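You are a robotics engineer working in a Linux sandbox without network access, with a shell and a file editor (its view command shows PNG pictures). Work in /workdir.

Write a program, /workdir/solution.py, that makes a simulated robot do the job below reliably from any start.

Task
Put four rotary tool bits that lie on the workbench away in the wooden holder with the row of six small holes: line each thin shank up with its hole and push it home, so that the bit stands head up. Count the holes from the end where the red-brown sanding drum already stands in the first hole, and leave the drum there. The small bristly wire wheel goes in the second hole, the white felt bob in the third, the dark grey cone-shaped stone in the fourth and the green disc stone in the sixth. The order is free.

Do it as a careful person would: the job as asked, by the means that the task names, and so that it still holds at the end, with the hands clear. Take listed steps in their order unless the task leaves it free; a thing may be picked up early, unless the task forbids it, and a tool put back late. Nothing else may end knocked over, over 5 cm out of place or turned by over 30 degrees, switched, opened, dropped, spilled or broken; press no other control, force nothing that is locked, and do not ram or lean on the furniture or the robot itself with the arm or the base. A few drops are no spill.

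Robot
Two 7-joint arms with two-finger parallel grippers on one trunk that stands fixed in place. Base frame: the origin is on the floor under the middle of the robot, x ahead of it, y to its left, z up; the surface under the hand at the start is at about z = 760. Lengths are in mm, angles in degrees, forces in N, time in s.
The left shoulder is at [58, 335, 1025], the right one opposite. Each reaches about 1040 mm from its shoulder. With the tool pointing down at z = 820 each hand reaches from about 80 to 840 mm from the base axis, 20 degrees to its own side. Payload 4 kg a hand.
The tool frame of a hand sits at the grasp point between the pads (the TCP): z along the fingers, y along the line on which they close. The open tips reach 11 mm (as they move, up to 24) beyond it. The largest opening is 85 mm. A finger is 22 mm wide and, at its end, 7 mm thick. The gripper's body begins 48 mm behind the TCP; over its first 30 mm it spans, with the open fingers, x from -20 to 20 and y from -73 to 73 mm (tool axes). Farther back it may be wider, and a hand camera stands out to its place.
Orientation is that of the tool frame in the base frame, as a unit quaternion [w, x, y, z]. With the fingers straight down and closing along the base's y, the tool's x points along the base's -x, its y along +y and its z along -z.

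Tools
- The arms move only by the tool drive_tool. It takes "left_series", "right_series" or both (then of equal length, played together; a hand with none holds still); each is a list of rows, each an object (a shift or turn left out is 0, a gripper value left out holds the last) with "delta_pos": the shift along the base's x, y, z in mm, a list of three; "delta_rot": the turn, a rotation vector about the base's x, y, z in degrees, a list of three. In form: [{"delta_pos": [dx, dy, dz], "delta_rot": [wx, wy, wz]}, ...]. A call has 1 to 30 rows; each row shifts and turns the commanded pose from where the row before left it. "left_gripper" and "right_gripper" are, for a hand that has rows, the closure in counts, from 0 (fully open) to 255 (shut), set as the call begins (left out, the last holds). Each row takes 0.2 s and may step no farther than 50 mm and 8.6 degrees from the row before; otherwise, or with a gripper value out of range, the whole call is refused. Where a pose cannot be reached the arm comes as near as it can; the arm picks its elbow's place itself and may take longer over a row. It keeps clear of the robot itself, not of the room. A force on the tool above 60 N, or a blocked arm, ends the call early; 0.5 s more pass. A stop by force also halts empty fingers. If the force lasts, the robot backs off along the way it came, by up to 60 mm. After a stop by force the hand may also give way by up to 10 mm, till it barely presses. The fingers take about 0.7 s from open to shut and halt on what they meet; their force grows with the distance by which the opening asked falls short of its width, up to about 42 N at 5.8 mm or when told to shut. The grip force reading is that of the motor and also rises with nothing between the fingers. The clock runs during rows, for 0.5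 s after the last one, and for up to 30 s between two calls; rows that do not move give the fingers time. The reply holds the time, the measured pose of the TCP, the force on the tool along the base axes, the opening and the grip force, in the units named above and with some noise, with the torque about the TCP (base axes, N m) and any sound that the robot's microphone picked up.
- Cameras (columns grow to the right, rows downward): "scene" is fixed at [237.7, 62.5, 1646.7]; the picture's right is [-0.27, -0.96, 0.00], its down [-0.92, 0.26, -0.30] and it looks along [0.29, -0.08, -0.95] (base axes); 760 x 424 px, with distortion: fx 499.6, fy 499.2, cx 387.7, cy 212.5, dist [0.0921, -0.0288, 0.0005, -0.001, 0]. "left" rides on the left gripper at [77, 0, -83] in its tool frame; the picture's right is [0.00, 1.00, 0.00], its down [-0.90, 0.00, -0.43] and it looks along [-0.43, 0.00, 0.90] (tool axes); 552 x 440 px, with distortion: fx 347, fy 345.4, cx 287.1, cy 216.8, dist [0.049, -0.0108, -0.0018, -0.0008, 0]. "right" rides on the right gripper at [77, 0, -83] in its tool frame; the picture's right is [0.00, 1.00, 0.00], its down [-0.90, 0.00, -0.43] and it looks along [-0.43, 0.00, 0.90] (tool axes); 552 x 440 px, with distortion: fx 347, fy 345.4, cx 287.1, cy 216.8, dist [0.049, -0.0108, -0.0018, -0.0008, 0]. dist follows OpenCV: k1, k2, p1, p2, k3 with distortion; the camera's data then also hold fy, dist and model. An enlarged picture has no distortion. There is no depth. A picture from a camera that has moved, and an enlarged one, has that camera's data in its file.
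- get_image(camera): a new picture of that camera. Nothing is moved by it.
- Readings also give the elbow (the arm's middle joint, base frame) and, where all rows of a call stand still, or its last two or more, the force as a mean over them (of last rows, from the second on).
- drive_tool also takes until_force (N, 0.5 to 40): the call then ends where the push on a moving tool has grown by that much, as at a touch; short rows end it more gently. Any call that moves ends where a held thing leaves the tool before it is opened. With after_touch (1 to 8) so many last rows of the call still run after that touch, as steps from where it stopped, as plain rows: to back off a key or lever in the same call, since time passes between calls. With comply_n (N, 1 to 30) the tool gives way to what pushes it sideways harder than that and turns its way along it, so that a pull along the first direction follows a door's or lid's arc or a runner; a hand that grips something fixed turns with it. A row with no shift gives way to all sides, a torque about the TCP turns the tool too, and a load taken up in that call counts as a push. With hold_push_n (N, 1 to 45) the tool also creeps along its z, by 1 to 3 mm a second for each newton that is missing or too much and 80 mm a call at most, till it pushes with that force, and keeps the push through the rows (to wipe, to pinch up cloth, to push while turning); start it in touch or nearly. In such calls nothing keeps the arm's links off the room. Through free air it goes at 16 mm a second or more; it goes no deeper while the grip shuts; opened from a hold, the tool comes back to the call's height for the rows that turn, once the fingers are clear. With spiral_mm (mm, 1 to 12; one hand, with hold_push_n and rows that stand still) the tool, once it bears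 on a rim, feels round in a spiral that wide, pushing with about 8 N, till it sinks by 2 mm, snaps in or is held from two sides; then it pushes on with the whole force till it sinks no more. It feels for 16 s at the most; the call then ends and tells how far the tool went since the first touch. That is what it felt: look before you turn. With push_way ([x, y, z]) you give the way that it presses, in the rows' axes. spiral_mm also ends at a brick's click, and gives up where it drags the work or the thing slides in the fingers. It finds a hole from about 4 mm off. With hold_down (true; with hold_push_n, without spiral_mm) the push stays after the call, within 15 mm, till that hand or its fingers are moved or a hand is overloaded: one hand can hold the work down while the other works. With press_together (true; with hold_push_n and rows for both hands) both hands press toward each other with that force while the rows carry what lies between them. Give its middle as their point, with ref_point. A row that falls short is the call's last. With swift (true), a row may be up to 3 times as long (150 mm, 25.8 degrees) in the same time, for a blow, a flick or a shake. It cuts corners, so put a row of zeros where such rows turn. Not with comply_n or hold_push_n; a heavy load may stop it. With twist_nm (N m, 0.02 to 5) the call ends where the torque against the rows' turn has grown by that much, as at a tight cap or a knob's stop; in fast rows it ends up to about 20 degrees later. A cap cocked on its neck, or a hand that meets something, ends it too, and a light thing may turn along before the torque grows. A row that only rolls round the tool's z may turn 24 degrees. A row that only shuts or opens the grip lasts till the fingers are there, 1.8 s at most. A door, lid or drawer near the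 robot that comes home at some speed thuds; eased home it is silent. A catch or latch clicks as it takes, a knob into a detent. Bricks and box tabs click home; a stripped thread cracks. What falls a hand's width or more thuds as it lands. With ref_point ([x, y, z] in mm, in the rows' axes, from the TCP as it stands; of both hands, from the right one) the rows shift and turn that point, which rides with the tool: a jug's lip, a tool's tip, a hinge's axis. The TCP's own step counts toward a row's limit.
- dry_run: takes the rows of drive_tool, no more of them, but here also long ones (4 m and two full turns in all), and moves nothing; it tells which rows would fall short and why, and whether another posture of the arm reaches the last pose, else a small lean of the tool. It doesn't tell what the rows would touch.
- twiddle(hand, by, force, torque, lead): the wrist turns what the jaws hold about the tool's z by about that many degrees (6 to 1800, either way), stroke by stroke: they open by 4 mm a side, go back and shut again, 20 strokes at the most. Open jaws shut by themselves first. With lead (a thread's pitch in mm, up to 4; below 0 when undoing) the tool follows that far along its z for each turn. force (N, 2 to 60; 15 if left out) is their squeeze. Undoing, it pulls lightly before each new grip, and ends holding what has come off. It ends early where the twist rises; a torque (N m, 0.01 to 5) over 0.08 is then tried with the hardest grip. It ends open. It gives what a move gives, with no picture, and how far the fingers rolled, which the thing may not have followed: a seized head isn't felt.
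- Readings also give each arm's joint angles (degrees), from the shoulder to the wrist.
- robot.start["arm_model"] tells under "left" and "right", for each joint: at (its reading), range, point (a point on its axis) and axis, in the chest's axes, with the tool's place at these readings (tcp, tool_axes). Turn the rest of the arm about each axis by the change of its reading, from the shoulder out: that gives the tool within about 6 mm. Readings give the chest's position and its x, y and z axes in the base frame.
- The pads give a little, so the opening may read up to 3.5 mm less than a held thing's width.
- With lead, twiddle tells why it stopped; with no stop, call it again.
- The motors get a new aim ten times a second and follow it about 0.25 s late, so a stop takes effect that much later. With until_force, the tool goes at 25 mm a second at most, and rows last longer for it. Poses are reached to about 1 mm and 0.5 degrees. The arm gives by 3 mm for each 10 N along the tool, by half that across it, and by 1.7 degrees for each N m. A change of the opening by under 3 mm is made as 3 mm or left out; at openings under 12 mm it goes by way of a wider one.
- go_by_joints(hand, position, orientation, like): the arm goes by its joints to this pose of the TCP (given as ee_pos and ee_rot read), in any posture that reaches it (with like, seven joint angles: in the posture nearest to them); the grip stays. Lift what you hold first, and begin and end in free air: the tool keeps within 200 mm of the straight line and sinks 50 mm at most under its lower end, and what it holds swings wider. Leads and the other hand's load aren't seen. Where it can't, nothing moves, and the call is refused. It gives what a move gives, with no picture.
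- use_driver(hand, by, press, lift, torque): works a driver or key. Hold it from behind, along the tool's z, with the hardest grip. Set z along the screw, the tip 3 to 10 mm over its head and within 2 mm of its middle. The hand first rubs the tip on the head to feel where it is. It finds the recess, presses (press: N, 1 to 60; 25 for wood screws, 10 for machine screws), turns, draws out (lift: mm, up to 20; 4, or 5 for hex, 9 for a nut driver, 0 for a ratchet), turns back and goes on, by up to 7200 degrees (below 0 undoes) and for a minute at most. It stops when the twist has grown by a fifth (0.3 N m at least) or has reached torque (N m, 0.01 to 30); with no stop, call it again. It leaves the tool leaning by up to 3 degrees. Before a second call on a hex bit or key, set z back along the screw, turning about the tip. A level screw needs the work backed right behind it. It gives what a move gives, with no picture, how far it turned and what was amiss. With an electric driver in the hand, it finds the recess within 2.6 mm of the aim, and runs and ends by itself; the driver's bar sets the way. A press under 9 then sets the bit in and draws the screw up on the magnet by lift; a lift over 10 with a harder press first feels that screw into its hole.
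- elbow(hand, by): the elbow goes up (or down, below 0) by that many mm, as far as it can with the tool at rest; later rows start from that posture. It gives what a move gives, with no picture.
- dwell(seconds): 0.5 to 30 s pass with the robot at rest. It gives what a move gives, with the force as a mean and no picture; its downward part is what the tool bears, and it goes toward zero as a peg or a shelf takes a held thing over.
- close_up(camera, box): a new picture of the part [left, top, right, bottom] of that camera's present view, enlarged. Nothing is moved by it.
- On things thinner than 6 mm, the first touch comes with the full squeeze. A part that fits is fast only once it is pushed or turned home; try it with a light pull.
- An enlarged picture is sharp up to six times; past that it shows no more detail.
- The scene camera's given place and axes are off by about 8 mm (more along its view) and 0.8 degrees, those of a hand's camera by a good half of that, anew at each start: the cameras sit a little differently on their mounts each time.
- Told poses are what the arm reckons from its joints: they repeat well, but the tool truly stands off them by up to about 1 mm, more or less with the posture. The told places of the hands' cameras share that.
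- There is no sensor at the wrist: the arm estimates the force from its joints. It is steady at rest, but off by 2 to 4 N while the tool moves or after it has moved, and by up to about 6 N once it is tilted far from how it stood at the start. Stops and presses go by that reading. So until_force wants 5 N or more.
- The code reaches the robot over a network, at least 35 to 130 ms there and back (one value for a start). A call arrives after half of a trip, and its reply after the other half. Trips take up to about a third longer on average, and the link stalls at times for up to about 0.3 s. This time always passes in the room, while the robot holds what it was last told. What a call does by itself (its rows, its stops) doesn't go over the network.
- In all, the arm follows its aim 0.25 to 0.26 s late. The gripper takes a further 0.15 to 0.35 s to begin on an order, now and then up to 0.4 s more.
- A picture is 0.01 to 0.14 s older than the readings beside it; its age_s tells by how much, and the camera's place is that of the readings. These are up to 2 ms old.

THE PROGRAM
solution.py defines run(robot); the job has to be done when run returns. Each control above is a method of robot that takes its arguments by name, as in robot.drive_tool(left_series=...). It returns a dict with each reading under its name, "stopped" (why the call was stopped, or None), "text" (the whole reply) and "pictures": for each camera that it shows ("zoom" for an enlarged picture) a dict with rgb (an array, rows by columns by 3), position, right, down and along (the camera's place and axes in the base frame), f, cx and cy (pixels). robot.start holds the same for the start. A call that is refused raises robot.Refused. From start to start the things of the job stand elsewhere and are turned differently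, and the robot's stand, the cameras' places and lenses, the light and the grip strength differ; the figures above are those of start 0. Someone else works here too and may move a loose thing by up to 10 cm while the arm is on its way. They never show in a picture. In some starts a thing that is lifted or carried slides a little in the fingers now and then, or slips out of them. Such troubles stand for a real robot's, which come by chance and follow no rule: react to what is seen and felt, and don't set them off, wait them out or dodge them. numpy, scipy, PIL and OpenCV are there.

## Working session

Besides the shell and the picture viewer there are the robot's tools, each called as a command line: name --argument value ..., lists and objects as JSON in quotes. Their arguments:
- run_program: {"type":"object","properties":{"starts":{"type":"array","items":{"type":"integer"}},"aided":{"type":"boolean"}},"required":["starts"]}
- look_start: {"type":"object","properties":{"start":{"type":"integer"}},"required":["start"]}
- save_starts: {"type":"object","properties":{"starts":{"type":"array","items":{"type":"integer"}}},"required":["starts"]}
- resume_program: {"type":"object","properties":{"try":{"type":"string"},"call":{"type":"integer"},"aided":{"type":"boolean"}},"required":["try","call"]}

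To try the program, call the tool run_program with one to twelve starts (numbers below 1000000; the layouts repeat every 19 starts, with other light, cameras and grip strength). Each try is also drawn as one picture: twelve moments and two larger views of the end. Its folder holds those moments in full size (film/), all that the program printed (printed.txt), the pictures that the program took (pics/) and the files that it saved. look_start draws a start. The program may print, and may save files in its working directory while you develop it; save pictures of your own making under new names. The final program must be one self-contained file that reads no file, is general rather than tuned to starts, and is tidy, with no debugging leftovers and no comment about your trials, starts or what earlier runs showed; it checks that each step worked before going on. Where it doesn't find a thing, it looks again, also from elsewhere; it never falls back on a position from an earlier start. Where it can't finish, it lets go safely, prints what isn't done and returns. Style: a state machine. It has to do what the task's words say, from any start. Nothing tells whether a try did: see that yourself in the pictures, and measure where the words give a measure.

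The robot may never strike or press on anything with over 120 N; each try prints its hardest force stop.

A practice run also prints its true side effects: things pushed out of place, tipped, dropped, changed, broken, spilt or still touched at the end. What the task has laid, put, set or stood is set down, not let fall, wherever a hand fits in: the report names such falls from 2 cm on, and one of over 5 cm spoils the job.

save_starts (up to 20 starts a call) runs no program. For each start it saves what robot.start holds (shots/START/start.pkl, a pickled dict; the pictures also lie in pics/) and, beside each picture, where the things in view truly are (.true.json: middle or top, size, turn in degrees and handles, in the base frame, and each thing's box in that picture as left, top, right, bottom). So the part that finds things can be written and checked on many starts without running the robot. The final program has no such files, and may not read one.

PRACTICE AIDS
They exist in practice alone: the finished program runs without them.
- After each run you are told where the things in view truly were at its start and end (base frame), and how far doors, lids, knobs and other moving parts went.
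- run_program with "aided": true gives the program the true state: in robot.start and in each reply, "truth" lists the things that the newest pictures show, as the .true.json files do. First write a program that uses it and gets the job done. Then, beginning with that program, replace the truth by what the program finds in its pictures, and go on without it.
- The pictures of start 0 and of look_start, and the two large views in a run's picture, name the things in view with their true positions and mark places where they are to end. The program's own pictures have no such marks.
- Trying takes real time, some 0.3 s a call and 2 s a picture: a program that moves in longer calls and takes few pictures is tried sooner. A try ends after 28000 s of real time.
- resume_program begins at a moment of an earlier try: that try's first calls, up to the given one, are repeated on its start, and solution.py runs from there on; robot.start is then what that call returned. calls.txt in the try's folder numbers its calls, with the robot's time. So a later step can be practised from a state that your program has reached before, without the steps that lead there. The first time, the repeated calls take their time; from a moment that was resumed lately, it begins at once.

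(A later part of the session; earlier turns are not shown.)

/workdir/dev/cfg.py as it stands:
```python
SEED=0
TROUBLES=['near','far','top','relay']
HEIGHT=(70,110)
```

```bash
cd /workdir; cat src/5_arm.py src/6_room.py
```

```text
# ---------------------------------------------------------------------------- the arms

class Setback(Exception):
    """A step did not work; the job goes on from a safe state."""


class Refusal(Setback):
    """The robot refused a call."""


class Link:
    """The robot, with its latest readings."""

    def __init__(self, robot):
        self.robot = robot
        self.readings = dict(robot.start)

    def call(self, control, **arguments):
        try:
            reply = getattr(self.robot, control)(**arguments)
        except self.robot.Refused as refusal:
            raise Refusal(f"{control} was refused: {refusal}") from refusal
        self.readings.update(reply)
        return reply


class Kinematics:
    """An arm's joints, for judging poses and choosing postures."""

    def __init__(self, start, side):
        model = start["arm_model"][side]
        chest = Pose(np.array(start["chest position"]), np.array(start["chest axes"]).T)
        self.zero = np.array(model["at"])
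        self.limits = np.array(model["range"])
        self.points = chest.to_base(np.array(model["point"]))
        self.axes = unit(np.array(model["axis"]) @ chest.axes.T)
        self.tool = Pose(chest.to_base(np.array(model["tcp"])), chest.axes @ np.array(model["tool_axes"]).T)
        self.shoulder, elbow, wrist = self.points[[1, 3, 5]]
        self.upper_arm = np.linalg.norm(elbow - self.shoulder)
        self.forearm = np.linalg.norm(wrist - elbow)
        self.hand = np.linalg.norm(self.tool.position - wrist)

    def forward(self, angles):
        """The tool's pose, and a point on each joint's axis with that axis."""
        link, points, axes = Pose(np.zeros(3), np.eye(3)), [], []
        for point, axis, change in zip(self.points, self.axes, angles - self.zero):
            points.append(link.to_base(point))
            axes.append(link.axes @ axis)
            turned = link.axes @ turn(axis * change)
            link = Pose(points[-1] - turned @ point, turned)
        return Pose(link.to_base(self.tool.position), link.axes @ self.tool.axes), np.array(points), np.array(axes)

    def wrist(self, pose):
        return pose.position - self.hand * pose.axes[:, 2]

    def ease(self, pose):
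        """By how many degrees elbow and wrist stay off their limits and off straight, with the elbow up.
        Nearness to the other arm's shoulder counts likewise."""
        span = self.wrist(pose) - self.shoulder
        distance = np.linalg.norm(span)
        along = (distance ** 2 + self.upper_arm ** 2 - self.forearm ** 2) / (2 * distance)
        if abs(along) >= self.upper_arm:
            return -90.0
        upwards = unit(UP - unit(span) * unit(span)[2])
        upper_arm = along * unit(span) + np.sqrt(self.upper_arm ** 2 - along ** 2) * upwards
        forearm = span - upper_arm
        elbow_bend, wrist_bend = angle_between(upper_arm, forearm), angle_between(forearm, pose.axes[:, 2])
        roll = abs(azimuth(forearm @ pose.axes)) - 2 * max(0.0, 40.0 - wrist_bend)
        to_limits = self.limits[[3, 5, 6], 1] - [elbow_bend, wrist_bend, roll]
        to_other_arm = np.linalg.norm((self.wrist(pose) - self.shoulder * [1.0, -1.0, 1.0]) * LEVEL)
        return min(elbow_bend - 20.0, 7.0 + wrist_bend / 2, (to_other_arm - 220.0) / 5, *to_limits)

    def posture(self, pose):
        """Joint angles for the pose with the elbow up and the wrist not flipped, or None."""
        best, best_room = None, 0.0
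        for wrist_bend in (60.0, -30.0):
            for roll in (-110.0, 0.0, 110.0):
                swing = azimuth(self.wrist(pose) - self.shoulder) * self.axes[0, 2]
                angles = self.solve(pose, np.array([swing, 40.0, 0.0, 85.0, 0.0, wrist_bend, roll]))
                if angles is not None and abs(angles[4]) < 110.0:
                    room = np.minimum(angles - self.limits[:, 0], self.limits[:, 1] - angles).min()
                    if room > best_room:
                        best, best_room = angles, room
        return best

    def solve(self, pose, angles):
        for _ in range(50):
            tool, points, axes = self.forward(angles)
            error = np.concatenate([(pose.position - tool.position) / self.hand,
                                    np.radians(turn_between(tool.axes, pose.axes))])
            if np.linalg.norm(error) < 3e-3:
                return angles
            jacobian = np.vstack([np.cross(axes, tool.position - points).T / self.hand, axes.T])
            step = np.degrees(jacobian.T @ np.linalg.solve(jacobian @ jacobian.T + 1e-3 * np.eye(6), error))
            angles = np.clip(angles + step * min(1.0, 20.0 / np.abs(step).max()), *self.limits.T)
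        return None


class Arm:
    """One arm with its gripper and its camera."""

    ROW_LIMIT = 30
    ROW_TURN = 8.0
    MAX_ZOOM = 6.0
    CAMERA_TILT = 25.5

    def __init__(self, link, side):
        self.link, self.side = link, side
        self.outward = 1.0 if side == "left" else -1.0
        self.aside = np.array([0.0, 120.0 * self.outward, 60.0])
        self.parking = Pose(np.array([510.0, 480.0 * self.outward, SWING_Z]), attitude(0.0, 85.0))
        self.kinematics = Kinematics(link.robot.start, side)
        self.aim, self.counts = self.pose, None
        self.mount_error = np.zeros(6)
        self.plain = link.robot.start["pictures"][side]
        camera = View(self.plain, self.mount_error).told
        self.mount = Pose(self.pose.to_local(camera.position), self.pose.axes.T @ camera.axes)

    def reading(self, name):
        return self.link.readings[f"{self.side}_{name}"]

    @property
    def pose(self):
        axes = Rotation.from_quat(np.roll(self.reading("ee_rot"), -1)).as_matrix()
        return Pose(np.array(self.reading("ee_pos"), float), axes)

    @property
    def opening(self):
        return self.reading("finger_gap")

    @property
    def is_parked(self):
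        return self.pose.is_near(self.parking)

    @property
    def is_flipped(self):
        """Whether shoulder or wrist has turned over, which leaves the joints other ranges than planned with."""
        angles = self.reading("joint angles")
        return angles[1] < 0.0 or abs(angles[4]) > 100.0

    @property
    def is_free(self):
        return self.opening > FULL_OPENING - 5.0

    def act(self, control, **arguments):
        """Call a control that moves this arm or its fingers."""
        opening = self.opening
        reply = self.link.call(control, **arguments)
        if self.counts == SHUT and self.opening < 2.0 <= opening:
            self.aim = self.pose
            raise Setback(f"the {self.side} hand is empty")
        return reply

    def rows(self, path):
        return [{"delta_pos": (end.position - start.position).tolist(),
                 "delta_rot": turn_between(start.axes, end.axes).tolist()}
                for start, end in zip([self.aim] + path, path)]

    def drive(self, path, **options):
        """Follow the poses, one to a row.  Returns False if the arm was stopped on the way."""
        for first in range(0, len(path), self.ROW_LIMIT):
            part = path[first:first + self.ROW_LIMIT]
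            reply = self.act("drive_tool", **{f"{self.side}_series": self.rows(part)}, **options)
            if reply["stopped"] or not self.pose.is_near(part[-1], 12.0, 5.0):
                self.aim = self.pose
                return False
            self.aim = part[-1]
        return True

    def line(self, goal, step):
        shift, rotation = goal.position - self.aim.position, turn_between(self.aim.axes, goal.axes)
        count = int(max(np.linalg.norm(shift) / step, np.linalg.norm(rotation) / self.ROW_TURN)) + 1
        return [Pose(self.aim.position + shift * part, turn(rotation * part) @ self.aim.axes)
                for part in np.arange(1, count + 1) / count]

    def move(self, goal, step=25.0):
        """Go straight to the goal through free air and come to rest."""
        if not self.drive(self.line(goal, step) + [goal]):
            raise Setback(f"the {self.side} arm did not get to its goal")
        self.settle()

    def settle(self):
        """The commanded pose is not told, so in free air its estimate is drawn towards the measured one."""
        pose = self.pose
        self.aim = Pose(pose.position + capped(0.7 * (self.aim.position - pose.position), 0.8),
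                        turn(capped(0.7 * turn_between(pose.axes, self.aim.axes), 0.4)) @ pose.axes)

    def feel(self, goal, force, step=2.0):
        """Go slowly towards the goal.  Returns True if the hand met something, on which it then barely presses."""
        way = unit(goal.position - self.aim.position)
        if not self.drive(self.line(goal, step), until_force=force):
            return True
        shortfall = (goal.position - self.pose.position) @ way
        if shortfall > 2.0:
            self.drive([goal.shifted(-shortfall * way)])
        return shortfall > 2.0

    def arc(self, goal, long_way):
        """A path on which the tool changes its heading only while it points well down."""
        heading, pitch = heading_and_pitch(self.aim.axes)
        new_heading, new_pitch = heading_and_pitch(goal.axes)
        change = wrapped(new_heading - heading)
        new_heading = heading + change - long_way * np.copysign(360.0, change)
        corners = [(heading, pitch), (new_heading, new_pitch)]
        if abs(new_heading - heading) > 70.0:
            corners[1:1] = [(heading, np.clip(pitch, 70.0, 100.0)), (new_heading, np.clip(new_pitch, 70.0, 100.0))]
        corners = np.array(corners)
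        progress = np.append(0.0, np.cumsum(np.linalg.norm(np.diff(corners, axis=0), axis=1) + 1e-3))
        first_rest = turn_between(attitude(heading, pitch), self.aim.axes)
        last_rest = turn_between(attitude(new_heading, new_pitch), goal.axes)
        shift = goal.position - self.aim.position
        angle = progress[-1] + np.linalg.norm(first_rest) + np.linalg.norm(last_rest)
        count = int(max(np.linalg.norm(shift) / 40.0, angle / self.ROW_TURN)) + 1
        path = []
        for part in np.arange(1, count + 1) / count:
            axes = attitude(*(np.interp(part * progress[-1], progress, column) for column in corners.T))
            rest = first_rest * (1 - part) + last_rest * part
            path.append(Pose(self.aim.position + shift * part, turn(rest) @ axes))
        return path + [goal]

    def can_follow(self, path):
        thinned = path[::-1][::len(path) // self.ROW_LIMIT + 1][::-1]
        reply = self.link.call("dry_run", **{f"{self.side}_series": self.rows(thinned)})
        return "fall short" not in reply["text"]

    def cross_to(self, goal):
        """Go to over the goal, well above the things on the bench.  Returns whether that worked."""
        self.rise_to(TRAVEL_Z)
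        arcs = (self.arc(goal.raised_to(TRAVEL_Z), long_way) for long_way in (False, True))
        path = next(filter(self.can_follow, arcs), None)
        return (path is not None and self.drive(path)) or self.swing(goal.raised_to(SWING_Z))

    def travel(self, goal):
        """Go to the goal from above, if need be by way of the parking pose."""
        if not self.cross_to(goal):
            self.park()
            if not self.cross_to(goal):
                raise Setback(f"the {self.side} arm found no way to its goal")
        self.raise_elbow()
        self.settle()
        if not self.pose.is_near(goal):
            self.move(goal)

    def rise_to(self, height):
        if self.aim.position[2] < height - 2.0:
            self.drive(self.line(self.aim.raised_to(height), 25.0))

    def swing(self, goal):
        """Go to the goal by the joints, into a posture that leaves them room.  Returns whether that worked."""
        self.rise_to(SWING_Z)
        arguments = {"hand": self.side, "position": goal.position.tolist(),
                     "orientation": np.roll(Rotation.from_matrix(goal.axes).as_quat(), 1).tolist()}
        posture = self.kinematics.posture(goal)
        if posture is not None:
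            arguments["like"] = posture.tolist()
        with suppress(Refusal):
            self.act("go_by_joints", **arguments)
            self.aim = self.pose
        return self.pose.is_near(goal)

    def raise_elbow(self):
        """Take the elbow out of the other arm's way if it has sunk inwards."""
        shoulder = self.kinematics.shoulder
        inwards = self.outward * unit(np.cross(self.kinematics.wrist(self.pose) - shoulder, UP))
        if (self.reading("elbow") - shoulder) @ inwards > 60.0:
            self.act("elbow", hand=self.side, by=300.0)

    def park(self):
        """Go to the arm's own side and into its plain posture."""
        if not (self.is_parked or self.cross_to(self.parking)):
            self.drive(self.line(Pose(self.parking.position, self.aim.axes), 25.0))
        if self.is_flipped or not self.is_parked:
            self.swing(self.parking)

    def come_in(self, goal):
        """Go to a pose close to the other hand: straight from a like one, else from this arm's own side."""
        if not (self.pose.is_near(goal, 200.0, 75.0) and self.can_follow(self.line(goal, 25.0))):
            self.back_out()
            self.travel(goal.shifted(self.aside))
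        self.move(goal)

    def back_out(self):
        if not self.is_parked:
            self.drive(self.line(self.aim.shifted(self.aside), 25.0))

    def set_opening(self, width):
        counts = round(SHUT * (1 - width / FULL_OPENING))
        if counts != self.counts:
            self.counts = counts
            self.drive([self.aim], **{f"{self.side}_gripper": counts})

    def vantage(self, target, heading, pitch, distance, slant=0.0):
        """The pose from which the camera sees the target `slant` degrees below the picture's middle."""
        axes = attitude(heading, pitch)
        camera = corrected(self.mount, self.mount_error)
        sight = np.array([0.0, np.sin(np.radians(slant)), np.cos(np.radians(slant))])
        return Pose(target - axes @ camera.to_base(distance * sight), axes)

    def look(self, target=None, span=None):
        """A new picture: the whole view, or enlarged to `span` mm around the target."""
        size = np.array(self.plain["rgb"].shape[1::-1], float)
        middle, half = size / 2, size / 2
        if target is not None:
            local = corrected(self.mount, self.mount_error).to_local(self.pose.to_local(target))
            scale = self.plain["f"] / max(local[2], 30.0)
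            half = size / 2 * np.clip(span * scale / size[1], 1 / self.MAX_ZOOM, 1.0)
            middle = np.clip([self.plain["cx"], self.plain["cy"]] + scale * local[:2], half, size - half)
        box = [int(round(edge)) for edge in np.concatenate([middle - half, middle + half])]
        reply = self.link.call("close_up", camera=self.side, box=box)
        return View(reply["pictures"]["zoom"], self.mount_error)

    def vantages(self, target, sights, depression, distance):
        """Poses within easy reach from which the camera looks down at the target by this angle,
        along one of the azimuths `sights`.  Each comes with its azimuth and its ease."""
        for sight in sights:
            for slant in (-15.0, 0.0, 11.0):
                for heading, pitch in ((sight, depression), (sight + 180.0, 180.0 - depression)):
                    pose = self.vantage(target, heading, pitch - self.CAMERA_TILT - slant, distance, slant)
                    ease = self.kinematics.ease(pose)
                    if ease > 6.0:
                        yield sight, ease, pose


# ---------------------------------------------------------------------------- room to move

@dataclass
class Solid:
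    """A box about its pose whose upright sides are swollen by a radius; so also a cylinder."""
    pose: Pose
    half: np.ndarray
    radius: float = 0.0

    def distance(self, points):
        beyond = np.maximum(np.abs(self.pose.to_local(points)) - self.half, 0.0)
        sideways = np.maximum(np.hypot(beyond[..., 0], beyond[..., 1]) - self.radius, 0.0)
        return np.hypot(sideways, beyond[..., 2])


def hand_boxes(opening):
    """The hand as boxes in the tool frame, each as its low and its high corner."""
    inner, tip = opening / 2, np.interp(opening, [30.0, 85.0], [FINGERTIP, 11.0])
    finger = np.array([[(-PAD_HALF_WIDTH, inner, tip - 38), (PAD_HALF_WIDTH, inner + 7, tip)],
                       [(-PAD_HALF_WIDTH, inner, tip - 38), (PAD_HALF_WIDTH, inner + 13, tip - 4)],
                       [(-17, inner, -48), (17, min(inner + 35, 73), tip - 36)]])
    body = np.array([[(-20, -73, -100), (20, 73, -48)],
                     [(-38, -38, -165), (38, 38, -78)],
                     [(-57, -20, -120), (0, 20, -78)],
                     [(0, -23, -112), (99, 23, -75)],
                     [(0, -45, -165), (80, 45, -140)],
                     [(-46, -46, -355), (46, 46, -165)]])
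    return np.concatenate([finger, np.sort(finger * [1, -1, 1], axis=1), body])


@lru_cache(maxsize=None)
def hand_points(opening):
    """Points all over the hand's boxes, close together on the small ones."""
    points = []
    for low, high in hand_boxes(opening):
        steps = np.stack(np.meshgrid(*[np.linspace(0.0, 1.0, 5)] * 3), axis=-1).reshape(-1, 3)
        points.append(low + (high - low) * steps[np.any(steps % 1.0 == 0.0, axis=1)])
    return np.concatenate(points)


def hand_solids(pose, opening):
    return [Solid(Pose(pose.to_base((low + high) / 2), pose.axes), (high - low) / 2)
            for low, high in hand_boxes(opening)]


def distance_to(solids, points):
    return min((solid.distance(points).min() for solid in solids), default=np.inf)


def clearance(pose, opening, solids):
    return distance_to(solids, pose.to_base(hand_points(round(opening))))


def bit_solids(bit):
    low, high = bit.kind.profile[0][0], bit.kind.profile[-1][0]
    return [Solid(bit.pose.shifted(bit.axis * (start + end) / 2), UP * (end - start) / 2, radius)
            for start, end, radius in ((low, high, bit.kind.radius), (-bit.kind.reach, low, SHANK_RADIUS))]


def is_hidden(points, eye, solids, reach=130.0):
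    """Whether a solid within `reach` of each point lies between it and the eye."""
    steps = np.arange(2.0, min(reach, np.linalg.norm(eye - points, axis=1).min() - 30.0), 2.0)[:, None]
    rays = points[:, None] + steps * unit(eye - points)[:, None]
    return np.any([solid.distance(rays).min(axis=1) < SHANK_RADIUS for solid in solids], axis=0)


def open_stretch(bit, eye, solids):
    """From how far to how far below the head the eye sees the shank's lower end."""
    depths = np.arange(0.0, bit.kind.reach - 2.0)
    hidden = is_hidden(bit.head - depths[:, None] * bit.axis, eye, solids + bit_solids(bit)[:1])
    return depths[hidden].max(), depths[-1]


class Bench:
    """What is known of the things on the workbench."""

    def __init__(self):
        self.height = BENCH_Z
        self.holder = None
        self.filled = [DRUM]
        self.loose = {}
        self.tried = []

    @property
    def block(self):
        middle = self.holder.middle - UP * HOLDER_SIZE[2] / 2
        return Solid(Pose(middle, turn(UP * self.holder.direction)), HOLDER_SIZE / 2)

    @property
    def middle(self):
        """Of the work: under the holder or, until that is found, at arm's length ahead of the robot."""
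        return (self.holder.middle * LEVEL if self.holder else np.array([580.0, 0.0, 0.0])) + UP * self.height

    @property
    def forecourt(self):
        """A place on the bench between the holder and the robot."""
        return self.middle + [-120.0, 0.0, 0.0]

    def solids(self, but=None):
        """The holder and the bits."""
        bits = [seated(kind, self.holder) for kind in self.filled]
        bits += [bit for kind, bit in self.loose.items() if kind is not but]
        return [self.block] + [solid for bit in bits for solid in bit_solids(bit)]

    def under(self, point):
        """The place on the bench or on the holder that lies under a point."""
        over_holder = self.block.distance(point * LEVEL + UP * self.block.pose.position[2]) < 0.5
        return point * LEVEL + UP * (self.height + HOLDER_SIZE[2] * over_holder)

    def headroom(self, pose, opening):
        """How far the hand's lowest part is over the bench."""
        return pose.to_base(hand_points(round(opening)))[:, 2].min() - self.height

    def is_home(self, bit):
        miss = bit.head - seated(bit.kind, self.holder).head
        return bit.elevation > 80.0 and np.linalg.norm(miss[:2]) < 7.0 and abs(miss[2]) < 4.5

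    def doubt(self, pose):
        """How much merit a pose loses because ones like it have been tried in vain."""
        return 4.0 * sum(pose.is_near(tried, 15.0, 12.0) for tried in self.tried)
```

```bash
cd /workdir; cat src/7_plan.py src/8_eyes.py
```

```text
# ---------------------------------------------------------------------------- plans

@dataclass
class Grip:
    arm: Arm
    pose: Pose      # where the bit is taken
    held: Bit       # the bit in the tool frame
    merit: float

    @property
    def opening(self):
        """Of the jaws while they come and go."""
        return 2 * self.held.kind.radius + 12.0


def holding(held, head, heading, elevation=90.0):
    """The tool's pose that puts a held bit's head here, its axis rising by this much along the heading."""
    axes = attitude(heading, np.degrees(np.arctan2(held.axis[0], held.axis[2])) - elevation)
    rest = Rotation.align_vectors(attitude(heading, -elevation)[:, 2], axes @ held.axis)[0].as_matrix()
    return Pose(head - rest @ axes @ held.head, rest @ axes)


def grips(arms, bench, bit):
    """The ways to take a bit by its head, the best first; the camera should look towards the bench."""
    if abs(bit.elevation) > 80.0:
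        headings = np.arange(-180.0, 180.0, 30.0)
    else:
        headings = azimuth(bit.axis) + np.array([0.0, 180.0])
    others, found = bench.solids(but=bit.kind), []
    for heading in headings:
        for lean in (0.0, 10.0, 15.0, 20.0, 25.0, 30.0, -20.0):
            axes, sin, cos = attitude(heading, 90.0 + lean), np.sin(np.radians(abs(lean))), np.cos(np.radians(lean))
            spare = bit.head[2] - bench.under(bit.head)[2] - BENCH_GAP - (PAD_HALF_WIDTH - 4.0) * sin
            offset = np.array([4.0 * np.sign(lean), 0.0, FINGERTIP - min(spare / cos, 7.0)])
            pose = Pose(bit.head - axes @ offset, axes)
            for arm in arms:
                grip = Grip(arm, pose, bit.seen_from(pose), 0.0)
                ease = min(arm.kinematics.ease(pose), arm.kinematics.ease(pose.shifted(UP * LIFT)))
                if ease > 4.0 and spare > 1.0:
                    room = clearance(pose, grip.opening, others)
                    grip.merit = (min(room, 10.0) + min(ease, 20.0) / 4 - abs(lean) / 10
                                  - abs(wrapped(heading - 180.0)) / 40 - bench.doubt(pose))
                    if room > 0.5:
                        found.append(grip)
    return sorted(found, key=lambda grip: -grip.merit)


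def seating_merit(bench, grip, heading):
    """How well a gripped bit can be pushed home at this heading; None if not at all."""
    pose = holding(grip.held, seated(grip.held.kind, bench.holder).head, heading)
    ease = min(grip.arm.kinematics.ease(pose), grip.arm.kinematics.ease(pose.shifted(UP * LIFT)))
    if ease < 6.0 or bench.headroom(pose, grip.opening) < 15.0:
        return None
    room = min(clearance(pose.shifted(UP * rise), grip.opening, bench.solids(but=grip.held.kind)) for rise in (0, 8))
    aside = abs(wrapped(heading - bench.holder.direction - 180.0))
    return 2 * min(room, 3.0) + min(ease, 20.0) / 4 - aside / 30 - bench.doubt(pose) if room > 1.0 else None


def seatings(bench, grip):
    """The headings at which a gripped bit can be pushed home, each with its merit, the best first."""
    options = [(heading, seating_merit(bench, grip, heading))
               for heading in bench.holder.direction + np.arange(0.0, 360.0, 10.0)]
    return sorted((option for option in options if option[1] is not None), key=lambda option: -option[1])


def side_views(watcher, bench, grip, heading):
    """Two poses from which the other arm sees the shank over its hole, or None."""
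    home = seated(grip.held.kind, bench.holder)
    bit = Bit(home.kind, home.head + UP * (HOLE_DEPTH + HOVER), UP)
    hole = bench.holder.holes[home.kind.hole]
    hand = hand_solids(holding(grip.held, bit.head, heading), 2 * home.kind.radius)
    hands = [solid for rise in (0.0, LIFT / 2, LIFT)
             for solid in hand_solids(holding(grip.held, home.head + rise * UP, heading), grip.opening)]
    things, views = bench.solids(but=home.kind), []
    for sight, ease, pose in watcher.vantages(hole + 15.0 * UP, np.arange(-180.0, 180.0, 5.0), 24.0, 240.0):
        eye = pose.to_base(watcher.mount.position)
        if (bench.headroom(pose, FULL_OPENING) < 60.0 or watcher.kinematics.ease(pose.shifted(watcher.aside)) < 3.0
                or abs(np.sin(np.radians(sight - bench.holder.direction))) < 0.45
                or is_hidden(hole[None] + 4.0 * UP, eye, things + hand)[0]):
            continue
        start, end = open_stretch(bit, eye, things + hand)
        room = min(clearance(step, FULL_OPENING, hands + things)
                   for step in (pose, pose.shifted(watcher.aside / 2), pose.shifted(watcher.aside)))
        if end - start >= 14.0 and room > 15.0:
            merit = min(end - start, 24.0) + min(ease, 20.0) / 2 + min(room, 35.0) / 4 - bench.doubt(pose)
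            views.append((sight, pose, merit))
    pairs = [(min(first[2], second[2]) + min(wrapped(second[0] - first[0]), 55.0) / 3, [first[1], second[1]])
             for first, second in permutations(views, 2)
             if 30.0 <= wrapped(second[0] - first[0]) <= 60.0
             and np.linalg.norm(turn_between(first[1].axes, second[1].axes)) < 70.0]
    return max(pairs, key=itemgetter(0))[1] if pairs else None


def seating_plan(arms, bench, options):
    """The best of these grips with a heading at the hole and the views that go with it, or None."""
    distinct = {(grip.arm, *np.round(grip.held.axis, 1)): grip for grip in reversed(options)}.values()
    plans = [(grip.merit + merit, grip, heading) for grip in distinct for heading, merit in seatings(bench, grip)[:5]]
    for _, grip, heading in sorted(plans, key=lambda plan: -plan[0])[:30]:
        views = side_views(other(arms, grip.arm), bench, grip, heading)
        if views is not None:
            return grip, heading, views
    return None


def layings(bench, grip, spot):
    """The poses that put a gripped bit on the bench at this spot, those that lay it flat first."""
    kind = grip.held.kind
    for slope in (kind.slope, -10.0, 25.0, -25.0, 40.0, -40.0, 55.0):
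        head = spot + UP * kind.head_height(slope)
        for direction in sorted(np.arange(-180.0, 180.0, 30.0), key=abs):
            for heading, elevation in ((direction, slope), (direction + 180.0, 180.0 - slope)):
                pose = holding(grip.held, head, heading, elevation)
                ease = min(grip.arm.kinematics.ease(pose), grip.arm.kinematics.ease(pose.shifted(UP * LIFT)))
                if (ease > 6.0 and bench.headroom(pose, grip.opening) > -2.0 and pose.axes[2, 2] < -0.7
                        and clearance(pose, grip.opening, bench.solids(but=kind)) > 5.0):
                    yield pose


def relay_plan(bench, options):
    """The best of these grips with which the bit can be laid down elsewhere, as a plan without a seating."""
    return next(((grip, None, None) for grip in options if any(layings(bench, grip, bench.forecourt))), None)


def sweep(arms, bench, bit):
    """How to push a bit into the open with closed fingers: the arm, its first pose and its last; or None."""
    others, under_head, options = bench.solids(but=bit.kind), bench.under(bit.head), []
    for direction in bench.holder.direction + np.arange(0.0, 360.0, 30.0):
        way, lengths = bearing(direction), np.arange(40.0, 250.0, 10.0)
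        length = next((length for length in lengths if distance_to(others, bit.head + length * way) > 40.0), None)
        if length is None:
            continue
        detour = length + np.linalg.norm(bit.head + length * way - bench.forecourt)
        for aside, quarter, pitch in product((0.0, -6.0, 6.0), range(4), (90.0, 70.0, 110.0)):
            axes = attitude(direction + 90.0 * quarter, pitch)
            tips = under_head + aside * bearing(direction + 90.0) - 28.0 * way
            start = Pose(tips + UP * (2.0 + PAD_HALF_WIDTH * abs(axes[2, 0])) - FINGERTIP * axes[:, 2], axes)
            end = start.shifted((length + 15.0) * way)
            ease, arm = max(((min(map(arm.kinematics.ease, (start, end))), arm) for arm in arms), key=itemgetter(0))
            if ease > 6.0 and clearance(start, 0.0, bit_solids(bit)) > 2.0:
                merit = min(ease, 20.0) / 4 - abs(aside) / 4 - abs(pitch - 90.0) / 10 - detour / 30 - bench.doubt(start)
                options.append((merit, arm, start, end))
    for _, arm, start, end in sorted(options, key=itemgetter(0), reverse=True):
        if all(clearance(Pose(place, start.axes), 0.0, others) > 2.0
               for place in np.linspace(start.position, end.position, 12)):
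            return arm, start, end
    return None


def other(arms, arm):
    return arms[1 - arms.index(arm)]


# ---------------------------------------------------------------------------- looking

class Eyes:
    """Looks for things with the hand cameras and notes them on the bench."""

    # Places to look at, from the middle of the work, each with the depression of the view.  A head that
    # stands at the bench's front edge has wood behind it only in a view that slants away from the robot.
    FROM_ABOVE = tuple((20.0, y, 88.0) for y in (0.0, -280.0, 280.0, -500.0, 500.0))
    FROM_THE_FRONT = tuple((-85.0, y, 58.0) for y in (-90.0, 220.0, -400.0, 480.0))
    ALONG_THE_EDGE = tuple((-170.0, y, 55.0) for y in (50.0, 330.0, -240.0))
    EVERYWHERE = FROM_THE_FRONT + FROM_ABOVE + ALONG_THE_EDGE
    ALL_ROUND = np.arange(-180.0, 180.0, 30.0)
    ASKEW = np.array([-50.0, -40.0, -30.0, 30.0, 40.0, 50.0])

    def __init__(self, arms, bench):
        self.arms, self.bench = arms, bench

    def go_to_see(self, target, sights, depression, distance, arms=None):
        """Bring a free hand's camera to look at the target; returns its arm."""
        options = [(min(ease, 25.0) - np.linalg.norm(turn_between(arm.aim.axes, pose.axes)) / 10
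                    + (arm.outward * target[1] - np.linalg.norm(pose.position - arm.aim.position) / 2) / 20, arm, pose)
                   for arm in arms or self.arms if arm.is_free
                   for _, ease, pose in arm.vantages(target, sights, depression, distance)
                   if self.bench.headroom(pose, FULL_OPENING) > 70.0]
        for _, arm, pose in sorted(options, key=itemgetter(0), reverse=True)[:3]:
            if other(self.arms, arm).is_free:
                other(self.arms, arm).park()
            with suppress(Setback):
                arm.travel(pose)
                return arm
        raise Setback(f"no camera gets a view of {np.round(target)}")

    def overviews(self, stations, first=None):
        """Go through the views of these stations, after a first one: yields (arm, middle, reach)."""
        views = [(self.bench.middle + [x, y, 0.0], [0.0, -25.0, 25.0], depression, 420.0)
                 for x, y, depression in stations]
        for view in views if first is None else [first] + views:
            with suppress(Setback):
                yield self.go_to_see(*view), view[0], view[-1]

    def across_holder(self):
        holder = self.bench.holder
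        return holder.middle, holder.direction + np.array([-110.0, -90.0, -70.0, 70.0, 90.0, 110.0]), 88.0, 250.0

    def follow_holder(self):
        """Look for the holder, first where it was.  Returns whether it was found."""
        last = self.bench.holder
        for arm, middle, reach in self.overviews(self.FROM_ABOVE + self.FROM_THE_FRONT, last and self.across_holder()):
            top = middle * LEVEL + UP * (self.bench.height + HOLDER_SIZE[2])
            holder = find_holder(arm.look(), top, 0.8 * reach, self.bench.filled, last)
            if holder is not None:
                self.bench.holder = holder
                return True
        return False

    def calibrate(self):
        """Measure the holder and both cameras' mounts by looking at the holes from several sides."""
        empty = empty_holes(self.bench.filled)
        holes, sightings = self.bench.holder.holes[empty], []
        middle = holes.mean(axis=0)
        for arm in sorted(self.arms, key=lambda arm: arm.is_parked):
            for sight, depression in ((-70.0, 55.0), (0.0, 88.0), (0.0, 55.0), (70.0, 55.0), (150.0, 65.0)):
                sights = arm.outward * sight + np.array([0.0, -20.0, 20.0])
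                if next(arm.vantages(middle, sights, depression, 230.0), None) is None:
                    continue
                view = self.go_to_see(middle, sights, depression, 230.0, [arm]).look(middle, 170.0)
                rows = hole_rows(dark_spots(view, middle, 100.0), empty)
                row = min(rows, key=lambda row: np.abs(row - holes).max(), default=None)
                if row is not None and np.abs(row - holes).max() < 30.0:
                    sightings += [(arm.side, view, index, view.project(spot)) for index, spot in zip(empty, row)]
        if min(sum(side == arm.side for side, *_ in sightings) for arm in self.arms) < 2 * len(empty):
            raise Setback("the holes were not seen from enough sides")
        holder, errors, miss = calibrate(sightings, self.bench.holder)
        if miss > 3.0:
            raise Setback("the views of the holder do not agree")
        self.bench.holder, self.bench.height = holder, holder.bench_z
        for arm in self.arms:
            arm.mount_error = errors[arm.side]

    def bits_in_view(self, arm, middle, reach, wanted):
        """Each wanted bit that the camera sees, the nearest to the middle first, with its picture."""
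        colours = Colours(arm.look())
        places = colours.blobs(middle * LEVEL + UP * (self.bench.height + 20.0), reach)
        decoys = hand_solids(arm.pose, arm.opening)
        decoys += [bit_solids(seated(kind, self.bench.holder))[0] for kind in self.bench.filled]
        for place in sorted(places, key=lambda place: np.linalg.norm(place - middle)):
            if not wanted or is_hidden(place[None], colours.view.camera.position, decoys, 400.0)[0]:
                continue
            raised = colours.view.on_level(colours.view.project(place), place[2] + HOLDER_SIZE[2])
            place = raised if self.bench.under(raised)[2] > self.bench.height else place
            enlarged = Colours(arm.look(place, 110.0))
            kind = enlarged.kind_at(place)
            if kind in wanted:
                bit, matches = fit_bit(kind, [enlarged], place, 6.0)
                if matches[0].sharpness > 0.5:
                    yield bit, enlarged

    def survey(self):
        """Note roughly where the loose bits are."""
        wanted = list(KINDS)
        for arm, middle, reach in self.overviews(self.EVERYWHERE):
            for bit, _ in self.bits_in_view(arm, middle, reach, wanted):
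                self.bench.loose[bit.kind] = bit
                wanted.remove(bit.kind)
            if not wanted:
                return

    def locate(self, kind):
        """Measure a bit from two sides, where it was last or else anywhere on the bench."""
        last = self.bench.loose.pop(kind, None)
        first = last and (last.head, self.ASKEW, 62.0, 220.0)
        for count, overview in enumerate(self.overviews(self.EVERYWHERE, first)):
            for rough, picture in list(islice(self.bits_in_view(*overview, [kind]), 3 if count else 1)):
                with suppress(Setback):
                    self.bench.loose[kind] = self.measure(rough, picture)
                    return self.bench.loose[kind]
        raise Setback(f"the {kind.name} was not found")

    def measure(self, rough, picture):
        if np.linalg.norm(rough.head - picture.view.camera.position) > 280.0:
            picture = Colours(self.go_to_see(rough.head, self.ASKEW, 62.0, 220.0).look(rough.head, 130.0))
            rough, _ = fit_bit(rough.kind, [picture], rough.head, 18.0)
        sight = azimuth(rough.head - picture.view.camera.position)
        apart = np.copysign([70.0, 80.0, 90.0], sight)
        for sights, depression in ((sight - apart, 58.0), (self.ALL_ROUND, 88.0), (sight + apart, 58.0)):
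            with suppress(Setback):
                second = Colours(self.go_to_see(rough.head, sights, depression, 220.0).look(rough.head, 110.0))
                bit, matches = fit_bit(rough.kind, [picture, second], rough.head, 18.0)
                if is_convincing(bit, matches) and bit.kind in (picture.kind_at(bit.head), second.kind_at(bit.head)):
                    return bit.at_rest(self.bench.under(bit.head))
        raise Setback(f"that is not the {rough.kind.name}")

    def bare_spot(self):
        """The place in front of the holder with the barest bench around it."""
        middle = self.bench.forecourt
        colours = Colours(self.go_to_see(middle, self.ALL_ROUND, 88.0, 330.0).look())
        grid = level_grid(middle, 160.0, 2.0)
        tints = colours.view.sample(colours.tints, grid)
        marks = np.abs(tints[..., 0] - cv2.GaussianBlur(tints[..., 0], (0, 0), 8.0)) + np.abs(tints[..., 1])
        marks[~colours.view.shows(grid) | (self.bench.block.distance(grid) < 10.0)] = 2.0
        clutter = ndimage.maximum_filter(cv2.GaussianBlur(marks, (0, 0), 1.0), 45, mode="constant", cval=2.0)
        clutter += np.linalg.norm(grid - middle, axis=-1) / 2000.0
        return grid[np.unravel_index(clutter.argmin(), clutter.shape)]

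    def missing(self):
        """Those of the bits put away whose heads are not seen over their holes."""
        arm, missing = self.go_to_see(*self.across_holder()), []
        for kind in self.bench.filled[1:]:
            head = seated(kind, self.bench.holder).head
            if Colours(arm.look(head, 110.0)).kind_at(head) is not kind:
                missing.append(kind)
        return missing

    @staticmethod
    def offset(arm, bit):
        """How far to the side the bit appears from where it was measured."""
        colours = Colours(arm.look(bit.head, 100.0))
        match = Matcher(colours, bit.head, 8.0).match(bit.kind, bit.axis)
        shift = crossing([colours.view], [match.ray], bit.head) - bit.head
        if match.sharpness < 0.5 or np.linalg.norm(shift) > 5.0:
            raise Setback(f"the {bit.kind.name} is not where it was")
        return shift * LEVEL

    @staticmethod
    def hole(view, place):
        """Where a hole appears that is expected at this place; None if it does not."""
        spots = dark_spots(view, place, 8.0)
        return min(spots, key=lambda spot: np.linalg.norm(spot - place), default=None)
```

```bash
cd /workdir; cat src/9_job.py; cat dev/wrap.py; cat dev/summ.py
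```

```text
# ---------------------------------------------------------------------------- the job

class Job:
    """The state machine.  Each state does one step, checks it and returns the next state.

    The usual way is prepare, then for each bit choose, find, take, carry, line_up, push_home, let_go,
    verify and tick_off, and at last inspect.  A bit that lies awkwardly goes through nudge or set_down.
    Any setback leads to recover.
    """

    TRIES_PER_BIT = 10
    SETBACK_LIMIT = 30
    TOUCH = 6.0
    PUSH = 12.0
    RIM_ZONE = 7.0      # a shank that stops less deep than this stands on the hole's rim

    def __init__(self, robot):
        link = Link(robot)
        self.arms = [Arm(link, "left"), Arm(link, "right")]
        self.bench = Bench()
        self.eyes = Eyes(self.arms, self.bench)
        self.calibrated = False
        self.tries = Counter()
        self.kind = self.grip = self.heading = self.views = None
        self.attempts = 0

    def run(self):
        state, setbacks = self.prepare, 0
        while state is not None and setbacks < self.SETBACK_LIMIT:
            try:
                state = state()
            except Setback as setback:
                print(f"{state.__name__}: {setback}")
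                state, setbacks = self.recover, setbacks + 1
        self.finish()

    # ------------------------------------------------------------------------ the bit in hand

    @property
    def arm(self):
        return self.grip.arm

    @property
    def watcher(self):
        return other(self.arms, self.grip.arm)

    @property
    def hole(self):
        return self.bench.holder.holes[self.kind.hole]

    @property
    def carried(self):
        return self.grip.held.carried_by(self.arm.pose)

    @property
    def tip_height(self):
        return self.carried.tip[2] - self.hole[2]

    @property
    def is_holding(self):
        return self.grip is not None and self.arm.counts == SHUT and self.arm.opening > 2.0

    def check_grip(self):
        if not self.is_holding:
            raise Setback(f"the {self.kind.name} slipped out of the fingers")

    def over_hole(self, height):
        """The pose in which the held bit stands upright with its tip this high over its hole."""
        return holding(self.grip.held, self.hole + UP * (self.kind.reach + height), self.heading)

    def note_touch(self):
        """The tip stands on the holder, which tells how far the bit has slid in the fingers."""
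        bit = self.carried
        self.grip.held = Bit(bit.kind, bit.head - UP * (self.tip_height + 1.0), bit.axis).seen_from(self.arm.pose)

    def release(self):
        self.bench.loose[self.kind] = self.carried
        self.arm.set_opening(self.grip.opening)
        self.arm.move(self.arm.aim.shifted(UP * 30.0), 8.0)
        self.withdraw()

    def withdraw(self):
        """Take the watching hand away and the other one up; if that is empty, open it."""
        self.watcher.back_out()
        self.watcher.park()
        self.arm.rise_to(TRAVEL_Z)
        if not self.is_holding:
            self.bench.loose.setdefault(self.kind, resting(self.kind, self.bench.under(self.carried.head), 0.0, 0.0))
            self.arm.set_opening(FULL_OPENING)
            self.grip = None

    def step_aside(self):
        """Hold the bit beside the holder, out of the other hand's way."""
        place = self.bench.middle + [-70.0, 330.0 * self.arm.outward, 0.0]
        self.arm.travel(Pose(place, self.arm.parking.axes).raised_to(TRAVEL_Z))
        self.check_grip()

    # ------------------------------------------------------------------------ the usual states

    def prepare(self):
        for arm in self.arms:
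            arm.set_opening(FULL_OPENING)
        if not self.eyes.follow_holder():
            raise Setback("the holder was not found")
        self.eyes.calibrate()
        self.calibrated = True
        self.eyes.survey()
        return self.choose

    def choose(self):
        left = [kind for kind in KINDS if kind not in self.bench.filled and self.tries[kind] < self.TRIES_PER_BIT]
        if not left:
            return self.inspect
        self.kind = min(left, key=lambda kind: 2 * self.tries[kind] // self.TRIES_PER_BIT)
        self.tries[self.kind] += 1
        return self.find

    def find(self):
        bit = self.eyes.locate(self.kind)
        if self.bench.is_home(bit):
            return self.tick_off
        options = grips(self.arms, self.bench, bit)
        plan = seating_plan(self.arms, self.bench, options) or relay_plan(self.bench, options)
        if plan is None:
            return self.nudge
        self.grip, self.heading, self.views = plan
        return self.take

    def take(self):
        arm, bit = self.arm, self.bench.loose[self.kind]
        self.bench.tried.append(self.grip.pose)
        self.watcher.park()
        if arm.is_flipped:
            arm.park()
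        arm.travel(self.grip.pose.shifted(UP * LIFT))
        goal = self.grip.pose.shifted(self.eyes.offset(arm, bit))
        arm.set_opening(self.grip.opening)
        arm.move(goal.shifted(UP * 45.0))
        low = self.bench.headroom(goal, self.grip.opening) < BENCH_GAP + 2.5
        if not arm.feel(goal.shifted(UP * 5.0), self.TOUCH, 4.0):
            if arm.feel(goal.shifted(UP * (-4.0 if low else 0.0)), self.TOUCH, 1.0) or low:
                arm.move(Pose(np.append(goal.position[:2], arm.pose.position[2] + BENCH_GAP), goal.axes))
        if arm.pose.position[2] > goal.position[2] + 3.5:
            raise Setback("the fingers met something on their way down")
        arm.set_opening(0.0)
        if abs(arm.opening - (2 * self.kind.radius - 1.5)) > 4.0:
            arm.set_opening(self.grip.opening)
            raise Setback(f"the fingers did not close on the {self.kind.name}'s head")
        del self.bench.loose[self.kind]
        arm.move(arm.aim.shifted(UP * 30.0), 8.0)
        self.check_grip()
        self.attempts = 0
        return self.carry if self.views else self.set_down

    def carry(self):
        self.arm.travel(self.over_hole(LIFT - HOLE_DEPTH))
        self.check_grip()
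        self.watcher.come_in(self.views[0])
        if self.eyes.hole(self.watcher.look(self.hole, 60.0), self.hole) is None:
            raise Setback("the holder is not where it was")
        if self.arm.feel(self.over_hole(HOVER), self.TOUCH, 5.0):
            self.note_touch()
        self.arm.move(self.over_hole(HOVER))
        return self.line_up

    def line_up(self):
        for _ in range(4):
            expected, normals, misses = self.carried, [], []
            for pose in self.views:
                if not self.watcher.pose.is_near(pose):
                    self.watcher.come_in(pose)
                view = self.watcher.look(self.hole + UP * (HOVER + self.kind.reach) / 2, 65.0)
                self.check_grip()
                stretch = open_stretch(expected, view.camera.position, hand_solids(self.arm.pose, self.arm.opening))
                normal, plainness = shank_plane(view, expected, stretch)
                spot = self.eyes.hole(view, self.hole)
                if spot is None or plainness < 0.2:
                    raise Setback("shank and hole were not both seen")
                normals.append(normal)
                misses.append(normal @ (view.camera.position - spot))
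            self.views.reverse()
            seen = bit_over_hole(expected, self.hole, normals, misses)
            self.grip.held = seen.seen_from(self.arm.pose)
            if seating_merit(self.bench, self.grip, self.heading) is None:
                raise Setback(f"the {self.kind.name} has turned in the fingers")
            self.arm.move(self.over_hole(HOVER))
            if angle_between(seen.axis, UP) < 2.5 and np.linalg.norm(seen.tip - expected.tip) < 1.5:
                return self.push_home
        raise Setback("the shank could not be lined up")

    def push_home(self):
        arm = self.arm
        self.attempts += 1
        for _ in range(4):
            arm.feel(self.over_hole(-HOLE_DEPTH - 4.0), self.TOUCH, 1.5)
            if self.tip_height < -self.RIM_ZONE:
                arm.feel(arm.aim.shifted(-18.0 * UP), self.PUSH, 1.0)
                return self.let_go
            pressed = arm.aim.shifted(-0.7 * UP)
            inwards = (self.hole - self.carried.tip) * LEVEL
            arm.drive([pressed.shifted(part * inwards) for part in (0.0, 1 / 3, 2 / 3, 1.0, 1.0)])
        arm.move(arm.aim.shifted(UP * HOVER), 5.0)
        if self.attempts % 3:
            return self.line_up
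        raise Setback("the shank does not go into its hole")

    def let_go(self):
        self.release()
        return self.verify

    def verify(self):
        if not self.bench.is_home(self.eyes.locate(self.kind)):
            raise Setback(f"the {self.kind.name} does not stand in its hole")
        return self.tick_off

    def tick_off(self):
        print(f"the {self.kind.name} stands in hole {self.kind.hole + 1}")
        self.bench.filled.append(self.kind)
        self.bench.tried.clear()
        del self.bench.loose[self.kind]
        return self.choose

    def inspect(self):
        missing = self.eyes.missing()
        if missing and self.eyes.follow_holder():
            missing = self.eyes.missing()
        for kind in missing:
            self.bench.filled.remove(kind)
            self.bench.loose[kind] = seated(kind, self.bench.holder)
        return self.choose if missing else None

    # ------------------------------------------------------------------------ the ways out of trouble

    def recover(self):
        if self.grip is not None:
            self.withdraw()
        if self.grip is not None:
            return self.replan
        for arm in self.arms:
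            arm.rise_to(TRAVEL_Z)
            arm.set_opening(FULL_OPENING)
        if not self.calibrated:
            return self.prepare
        self.eyes.follow_holder()
        return self.choose

    def replan(self):
        """With the bit still in hand, seek another way to its hole."""
        self.tries[self.kind] += 1
        if self.views:
            self.bench.tried += [self.over_hole(-HOLE_DEPTH), *self.views]
        self.step_aside()
        self.eyes.follow_holder()
        plan = seating_plan(self.arms, self.bench, [self.grip])
        if plan is None or self.tries[self.kind] % 4 == 0 or self.tries[self.kind] > self.TRIES_PER_BIT:
            return self.set_down
        self.watcher.park()
        _, self.heading, self.views = plan
        return self.carry

    def set_down(self):
        """Lay the bit on bare bench, to be taken anew."""
        self.step_aside()
        poses = layings(self.bench, self.grip, self.eyes.bare_spot())
        pose = next((pose for pose in poses if not self.bench.doubt(pose)), None)
        if pose is None:
            raise Setback(f"the {self.kind.name} cannot be laid down")
        self.bench.tried.append(pose)
        self.watcher.park()
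        self.arm.travel(pose.shifted(UP * LIFT))
        self.arm.feel(pose.shifted(-8.0 * UP), self.TOUCH, 3.0)
        self.release()
        return self.choose

    def nudge(self):
        """Push a bit that the fingers do not fit around into the open."""
        bit = self.bench.loose[self.kind]
        plan = sweep(self.arms, self.bench, bit)
        if plan is None:
            raise Setback(f"the fingers do not get at the {self.kind.name}")
        arm, start, end = plan
        self.bench.tried.append(start)
        other(self.arms, arm).park()
        arm.set_opening(1.0)
        arm.travel(start.shifted(UP * LIFT))
        if arm.feel(start, self.TOUCH, 3.0):
            raise Setback("the fingers met something on their way down")
        arm.feel(end, self.TOUCH, 5.0)
        bit.head = bit.head + (arm.pose.position - start.position) * LEVEL
        arm.move(arm.aim.shifted(capped(start.position - end.position, 5.0)))
        return self.recover

    def finish(self):
        """Put down what is still held, take the hands away and tell what is left undone."""
        with suppress(Setback):
            if self.is_holding:
                self.withdraw()
                self.set_down()
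        with suppress(Setback):
            if self.is_holding:
                self.arm.feel(Pose(self.bench.under(self.arm.aim.position), self.arm.aim.axes), self.TOUCH, 5.0)
                self.release()
        for arm in self.arms:
            with suppress(Setback):
                arm.park()
        for kind in KINDS:
            if kind not in self.bench.filled:
                print(f"not done: the {kind.name} is not in hole {kind.hole + 1}")


def run(robot):
    Job(robot).run()
"""dev logging around sol"""
import sys,pickle,time; sys.path.insert(0,'/workdir/dev')
import sol
from sol import *
np.set_printoptions(precision=2,suppress=True,linewidth=200)
LOG=open('log.txt','w'); REC=[]; N=[0]; T={}
def log(*a): print(*a,file=LOG,flush=True)
_print=print
def both(*a): log('##',*a); _print(*a)
sol.print=both
_call=Link.call
def call(self,control,**kw):
    N[0]+=1
    r=_call(self,control,**kw)
    for t in r.get('truth',[]): T[t['name']]=t
    if control in('drive_tool','go_by_joints','elbow'):
        side=kw.get('hand') or ('left' if 'left_series' in kw else 'right')
        opt={k:v for k,v in kw.items() if not k.endswith('series') and k not in('position','orientation','like')}
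        ax=Rotation.from_quat(np.roll(r[side+'_ee_rot'],-1)).as_matrix()
        log(N[0],'t%.1f'%r['time'],control[:5],side[0],len(kw.get(side+'_series',[])),opt,np.array(r[side+'_ee_pos']),np.round(heading_and_pitch(ax)),'gap',r[side+'_finger_gap'],'F',np.array(r[side+'_contact_force']),'J',np.round(r[side+'_joint angles']).astype(int),r['stopped'] or '', 'SOUND '+r['text'][r['text'].lower().find('sound'):][:80] if 'sound' in r['text'].lower() else '')
    elif control=='dry_run':
        if 'fall short' in r['text']: log(N[0],'dry',r['text'][:200].replace('\n',' '))
    else: log(N[0],control,kw)
    return r
Link.call=call
_fit=sol.fit_bit
def fit(kind,pics,guess,slack):
    b,m=_fit(kind,pics,guess,slack); log('  fit',kind.name,len(pics),b.head,'az %.0f el %.0f'%(azimuth(b.axis),b.elevation),[('%.2f %.2f'%(x.sharpness,x.shank)) for x in m]); return b,m
sol.fit_bit=fit
_sp=sol.shank_plane
def sp(view,bit,stretch):
    r=_sp(view,bit,stretch); REC.append(dict(n=N[0],rgb=view.rgb.astype(np.uint8),cam=(view.camera.position,view.camera.axes),f=view.focal,mid=view.middle,kind=bit.kind.hole,head=bit.head,axis=bit.axis,stretch=stretch,res=r)); pickle.dump(REC,open('shank.pkl','wb')); return r
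sol.shank_plane=sp
_cal=sol.calibrate
def cal(s,h):
    r=_cal(s,h); log('  cal',len(s),r); return r
sol.calibrate=cal
_m=Matcher.match
_off=Eyes.offset
def off(arm,bit):
    ms=[]
    def m(self,k,a): r=_m(self,k,a); ms.append(r); return r
    Matcher.match=m; r=None
    try: r=_off(arm,bit)
    finally: Matcher.match=_m; log('  offset',r,'%.2f %.2f'%(ms[0].sharpness,ms[0].shank))
    return r
Eyes.offset=staticmethod(off)
_boh=sol.bit_over_hole
def boh(bit,hole,normals,misses):
    s=_boh(bit,hole,normals,misses); log('  seen dhead',s.head-bit.head,'dtip',s.tip-bit.tip,'tip',s.tip-hole,'tilt %.1f'%angle_between(s.axis,UP),'plain',[round(r['res'][1],2) for r in REC[-2:]]); return s
sol.bit_over_hole=boh
_fh=sol.find_holder
def fh(view,centre,reach,heads,last):
    h=_fh(view,centre,reach,heads,last); log('  holder',h,None if h is None else [round(head_contrast(view,h,k),2) for k in heads]); return h
sol.find_holder=fh
import functools
def state(name):
    f=getattr(Job,name)
    @functools.wraps(f)
    def g(self):
        log('==',name,self.kind.name if self.kind else '', ('tip %s'%(self.carried.tip-self.hole)) if name in('push_home','let_go') else ('grip %s %s %s'%(self.grip.pose.position,np.round(heading_and_pitch(self.grip.pose.axes)),self.heading)) if name=='take' else '')
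        return f(self)
    setattr(Job,name,g)
for n in 'prepare find take carry line_up push_home let_go verify recover replan set_down nudge inspect finish give_up'.split():
    if hasattr(Job,n): state(n)

# ---- practice-only trouble maker, by dev/cfg.py
import cfg, traceback
_init=Job.__init__
def init(self,robot):
    _init(self,robot)
    self.rng=np.random.default_rng(int(abs(robot.start['left_ee_pos'][0]*10+robot.start['right_ee_pos'][1]*1000))+cfg.SEED); self.spoilt=Counter()
Job.__init__=init
_carry=Job.carry
def carry(self):
    rng=self.rng
    if self.spoilt[self.kind]<1:
        self.spoilt[self.kind]+=1
        what=rng.choice(cfg.TROUBLES); log('!! trouble',what)
        if what in('near','far','top'):
            off={'near':[rng.choice([-1,-1,1])*rng.uniform(30,55),rng.uniform(-100,100)],'top':[rng.uniform(-12,12),rng.uniform(-90,90)],'far':[rng.uniform(-150,60),rng.uniform(-220,280)]}[what]
            spot=self.bench.middle+[*off,rng.uniform(*cfg.HEIGHT)]
            for _ in range(200):
                pose=holding(self.grip.held,spot,rng.uniform(-180,180),rng.uniform(-30,90))
                if self.arm.kinematics.ease(pose)>8 and self.bench.headroom(pose,40)>15 and clearance(pose,40,self.bench.solids(self.kind))>8: break
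            else: return _carry(self)
            self.arm.travel(pose); log('!! drop at',self.carried.head,self.carried.axis); self.arm.set_opening(40.); raise Setback('practice drop')
        if what=='relay': return self.set_down
        if what=='holder':
            w=self.watcher; self.step_aside(); side=rng.choice([-1,1]); y=rng.uniform(-45,45)
            p=Pose(self.bench.middle+[-45*side,y,FINGERTIP+4],attitude(0,75)); d=rng.uniform(30,60)
            if min(w.kinematics.ease(p),w.kinematics.ease(p.shifted([side*d,0,0])))>5:
                w.set_opening(1.); w.travel(p.shifted(UP*80)); w.feel(p,6,4); w.feel(p.shifted([side*d,0,0]),10,4); w.move(w.aim.shifted([-side*10,0,0])); w.rise_to(TRAVEL_Z); w.set_opening(85.); w.park()
    return _carry(self)
carry.__name__='carry'
if cfg.TROUBLES: Job.carry=carry
import sys,glob,re
for d in sorted(glob.glob(f'/workdir/runs/{sys.argv[1]}*')):
    L=open(d+'/log.txt').read().split('\n'); out=[]
    st=''
    for i,l in enumerate(L):
        if l.startswith('=='): st=l.split()[1]; 
        if l.startswith('!!') or l.startswith('== nudge') or l.startswith('== set_down'): out.append(l[:80])
        if l.startswith('## ') and 'stands in' not in l: out.append(l[3:90])
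        if l.startswith('  seen'):
            v=[float(x) for x in re.search(r'dtip \[(.*?)\]',l).group(1).split()]; t=float(re.search(r'tilt ([\d.]+)',l).group(1))
            if max(map(abs,v))>3.5 or t>3: out.append(l[2:110])
        if l.startswith('== push_home'):
            n=0
            for m in L[i+1:]:
                if m.startswith('=='): break
                n+= "until_force': 6" in m
            if n>1: out.append(f'rim x{n-1} '+l[13:])
        if l.startswith('  offset') and ('None' in l or max(abs(float(x)) for x in re.search(r'\[(.*?)\]',l).group(1).split())>1.8): out.append(l[2:])
        if 'SOUND' in l: out.append(st+' '+l.split()[0]+' '+l[l.index('SOUND'):][:60])
    nf=sum(l.startswith('== find') for l in L)
    print(d.split('/')[-1],'pics',sum('close_up' in l for l in L),'swings',sum(' go_by ' in l for l in L),'finds',nf,'inspects',sum(l.startswith('== inspect') for l in L))
    for o in out: print('    ',o)
```

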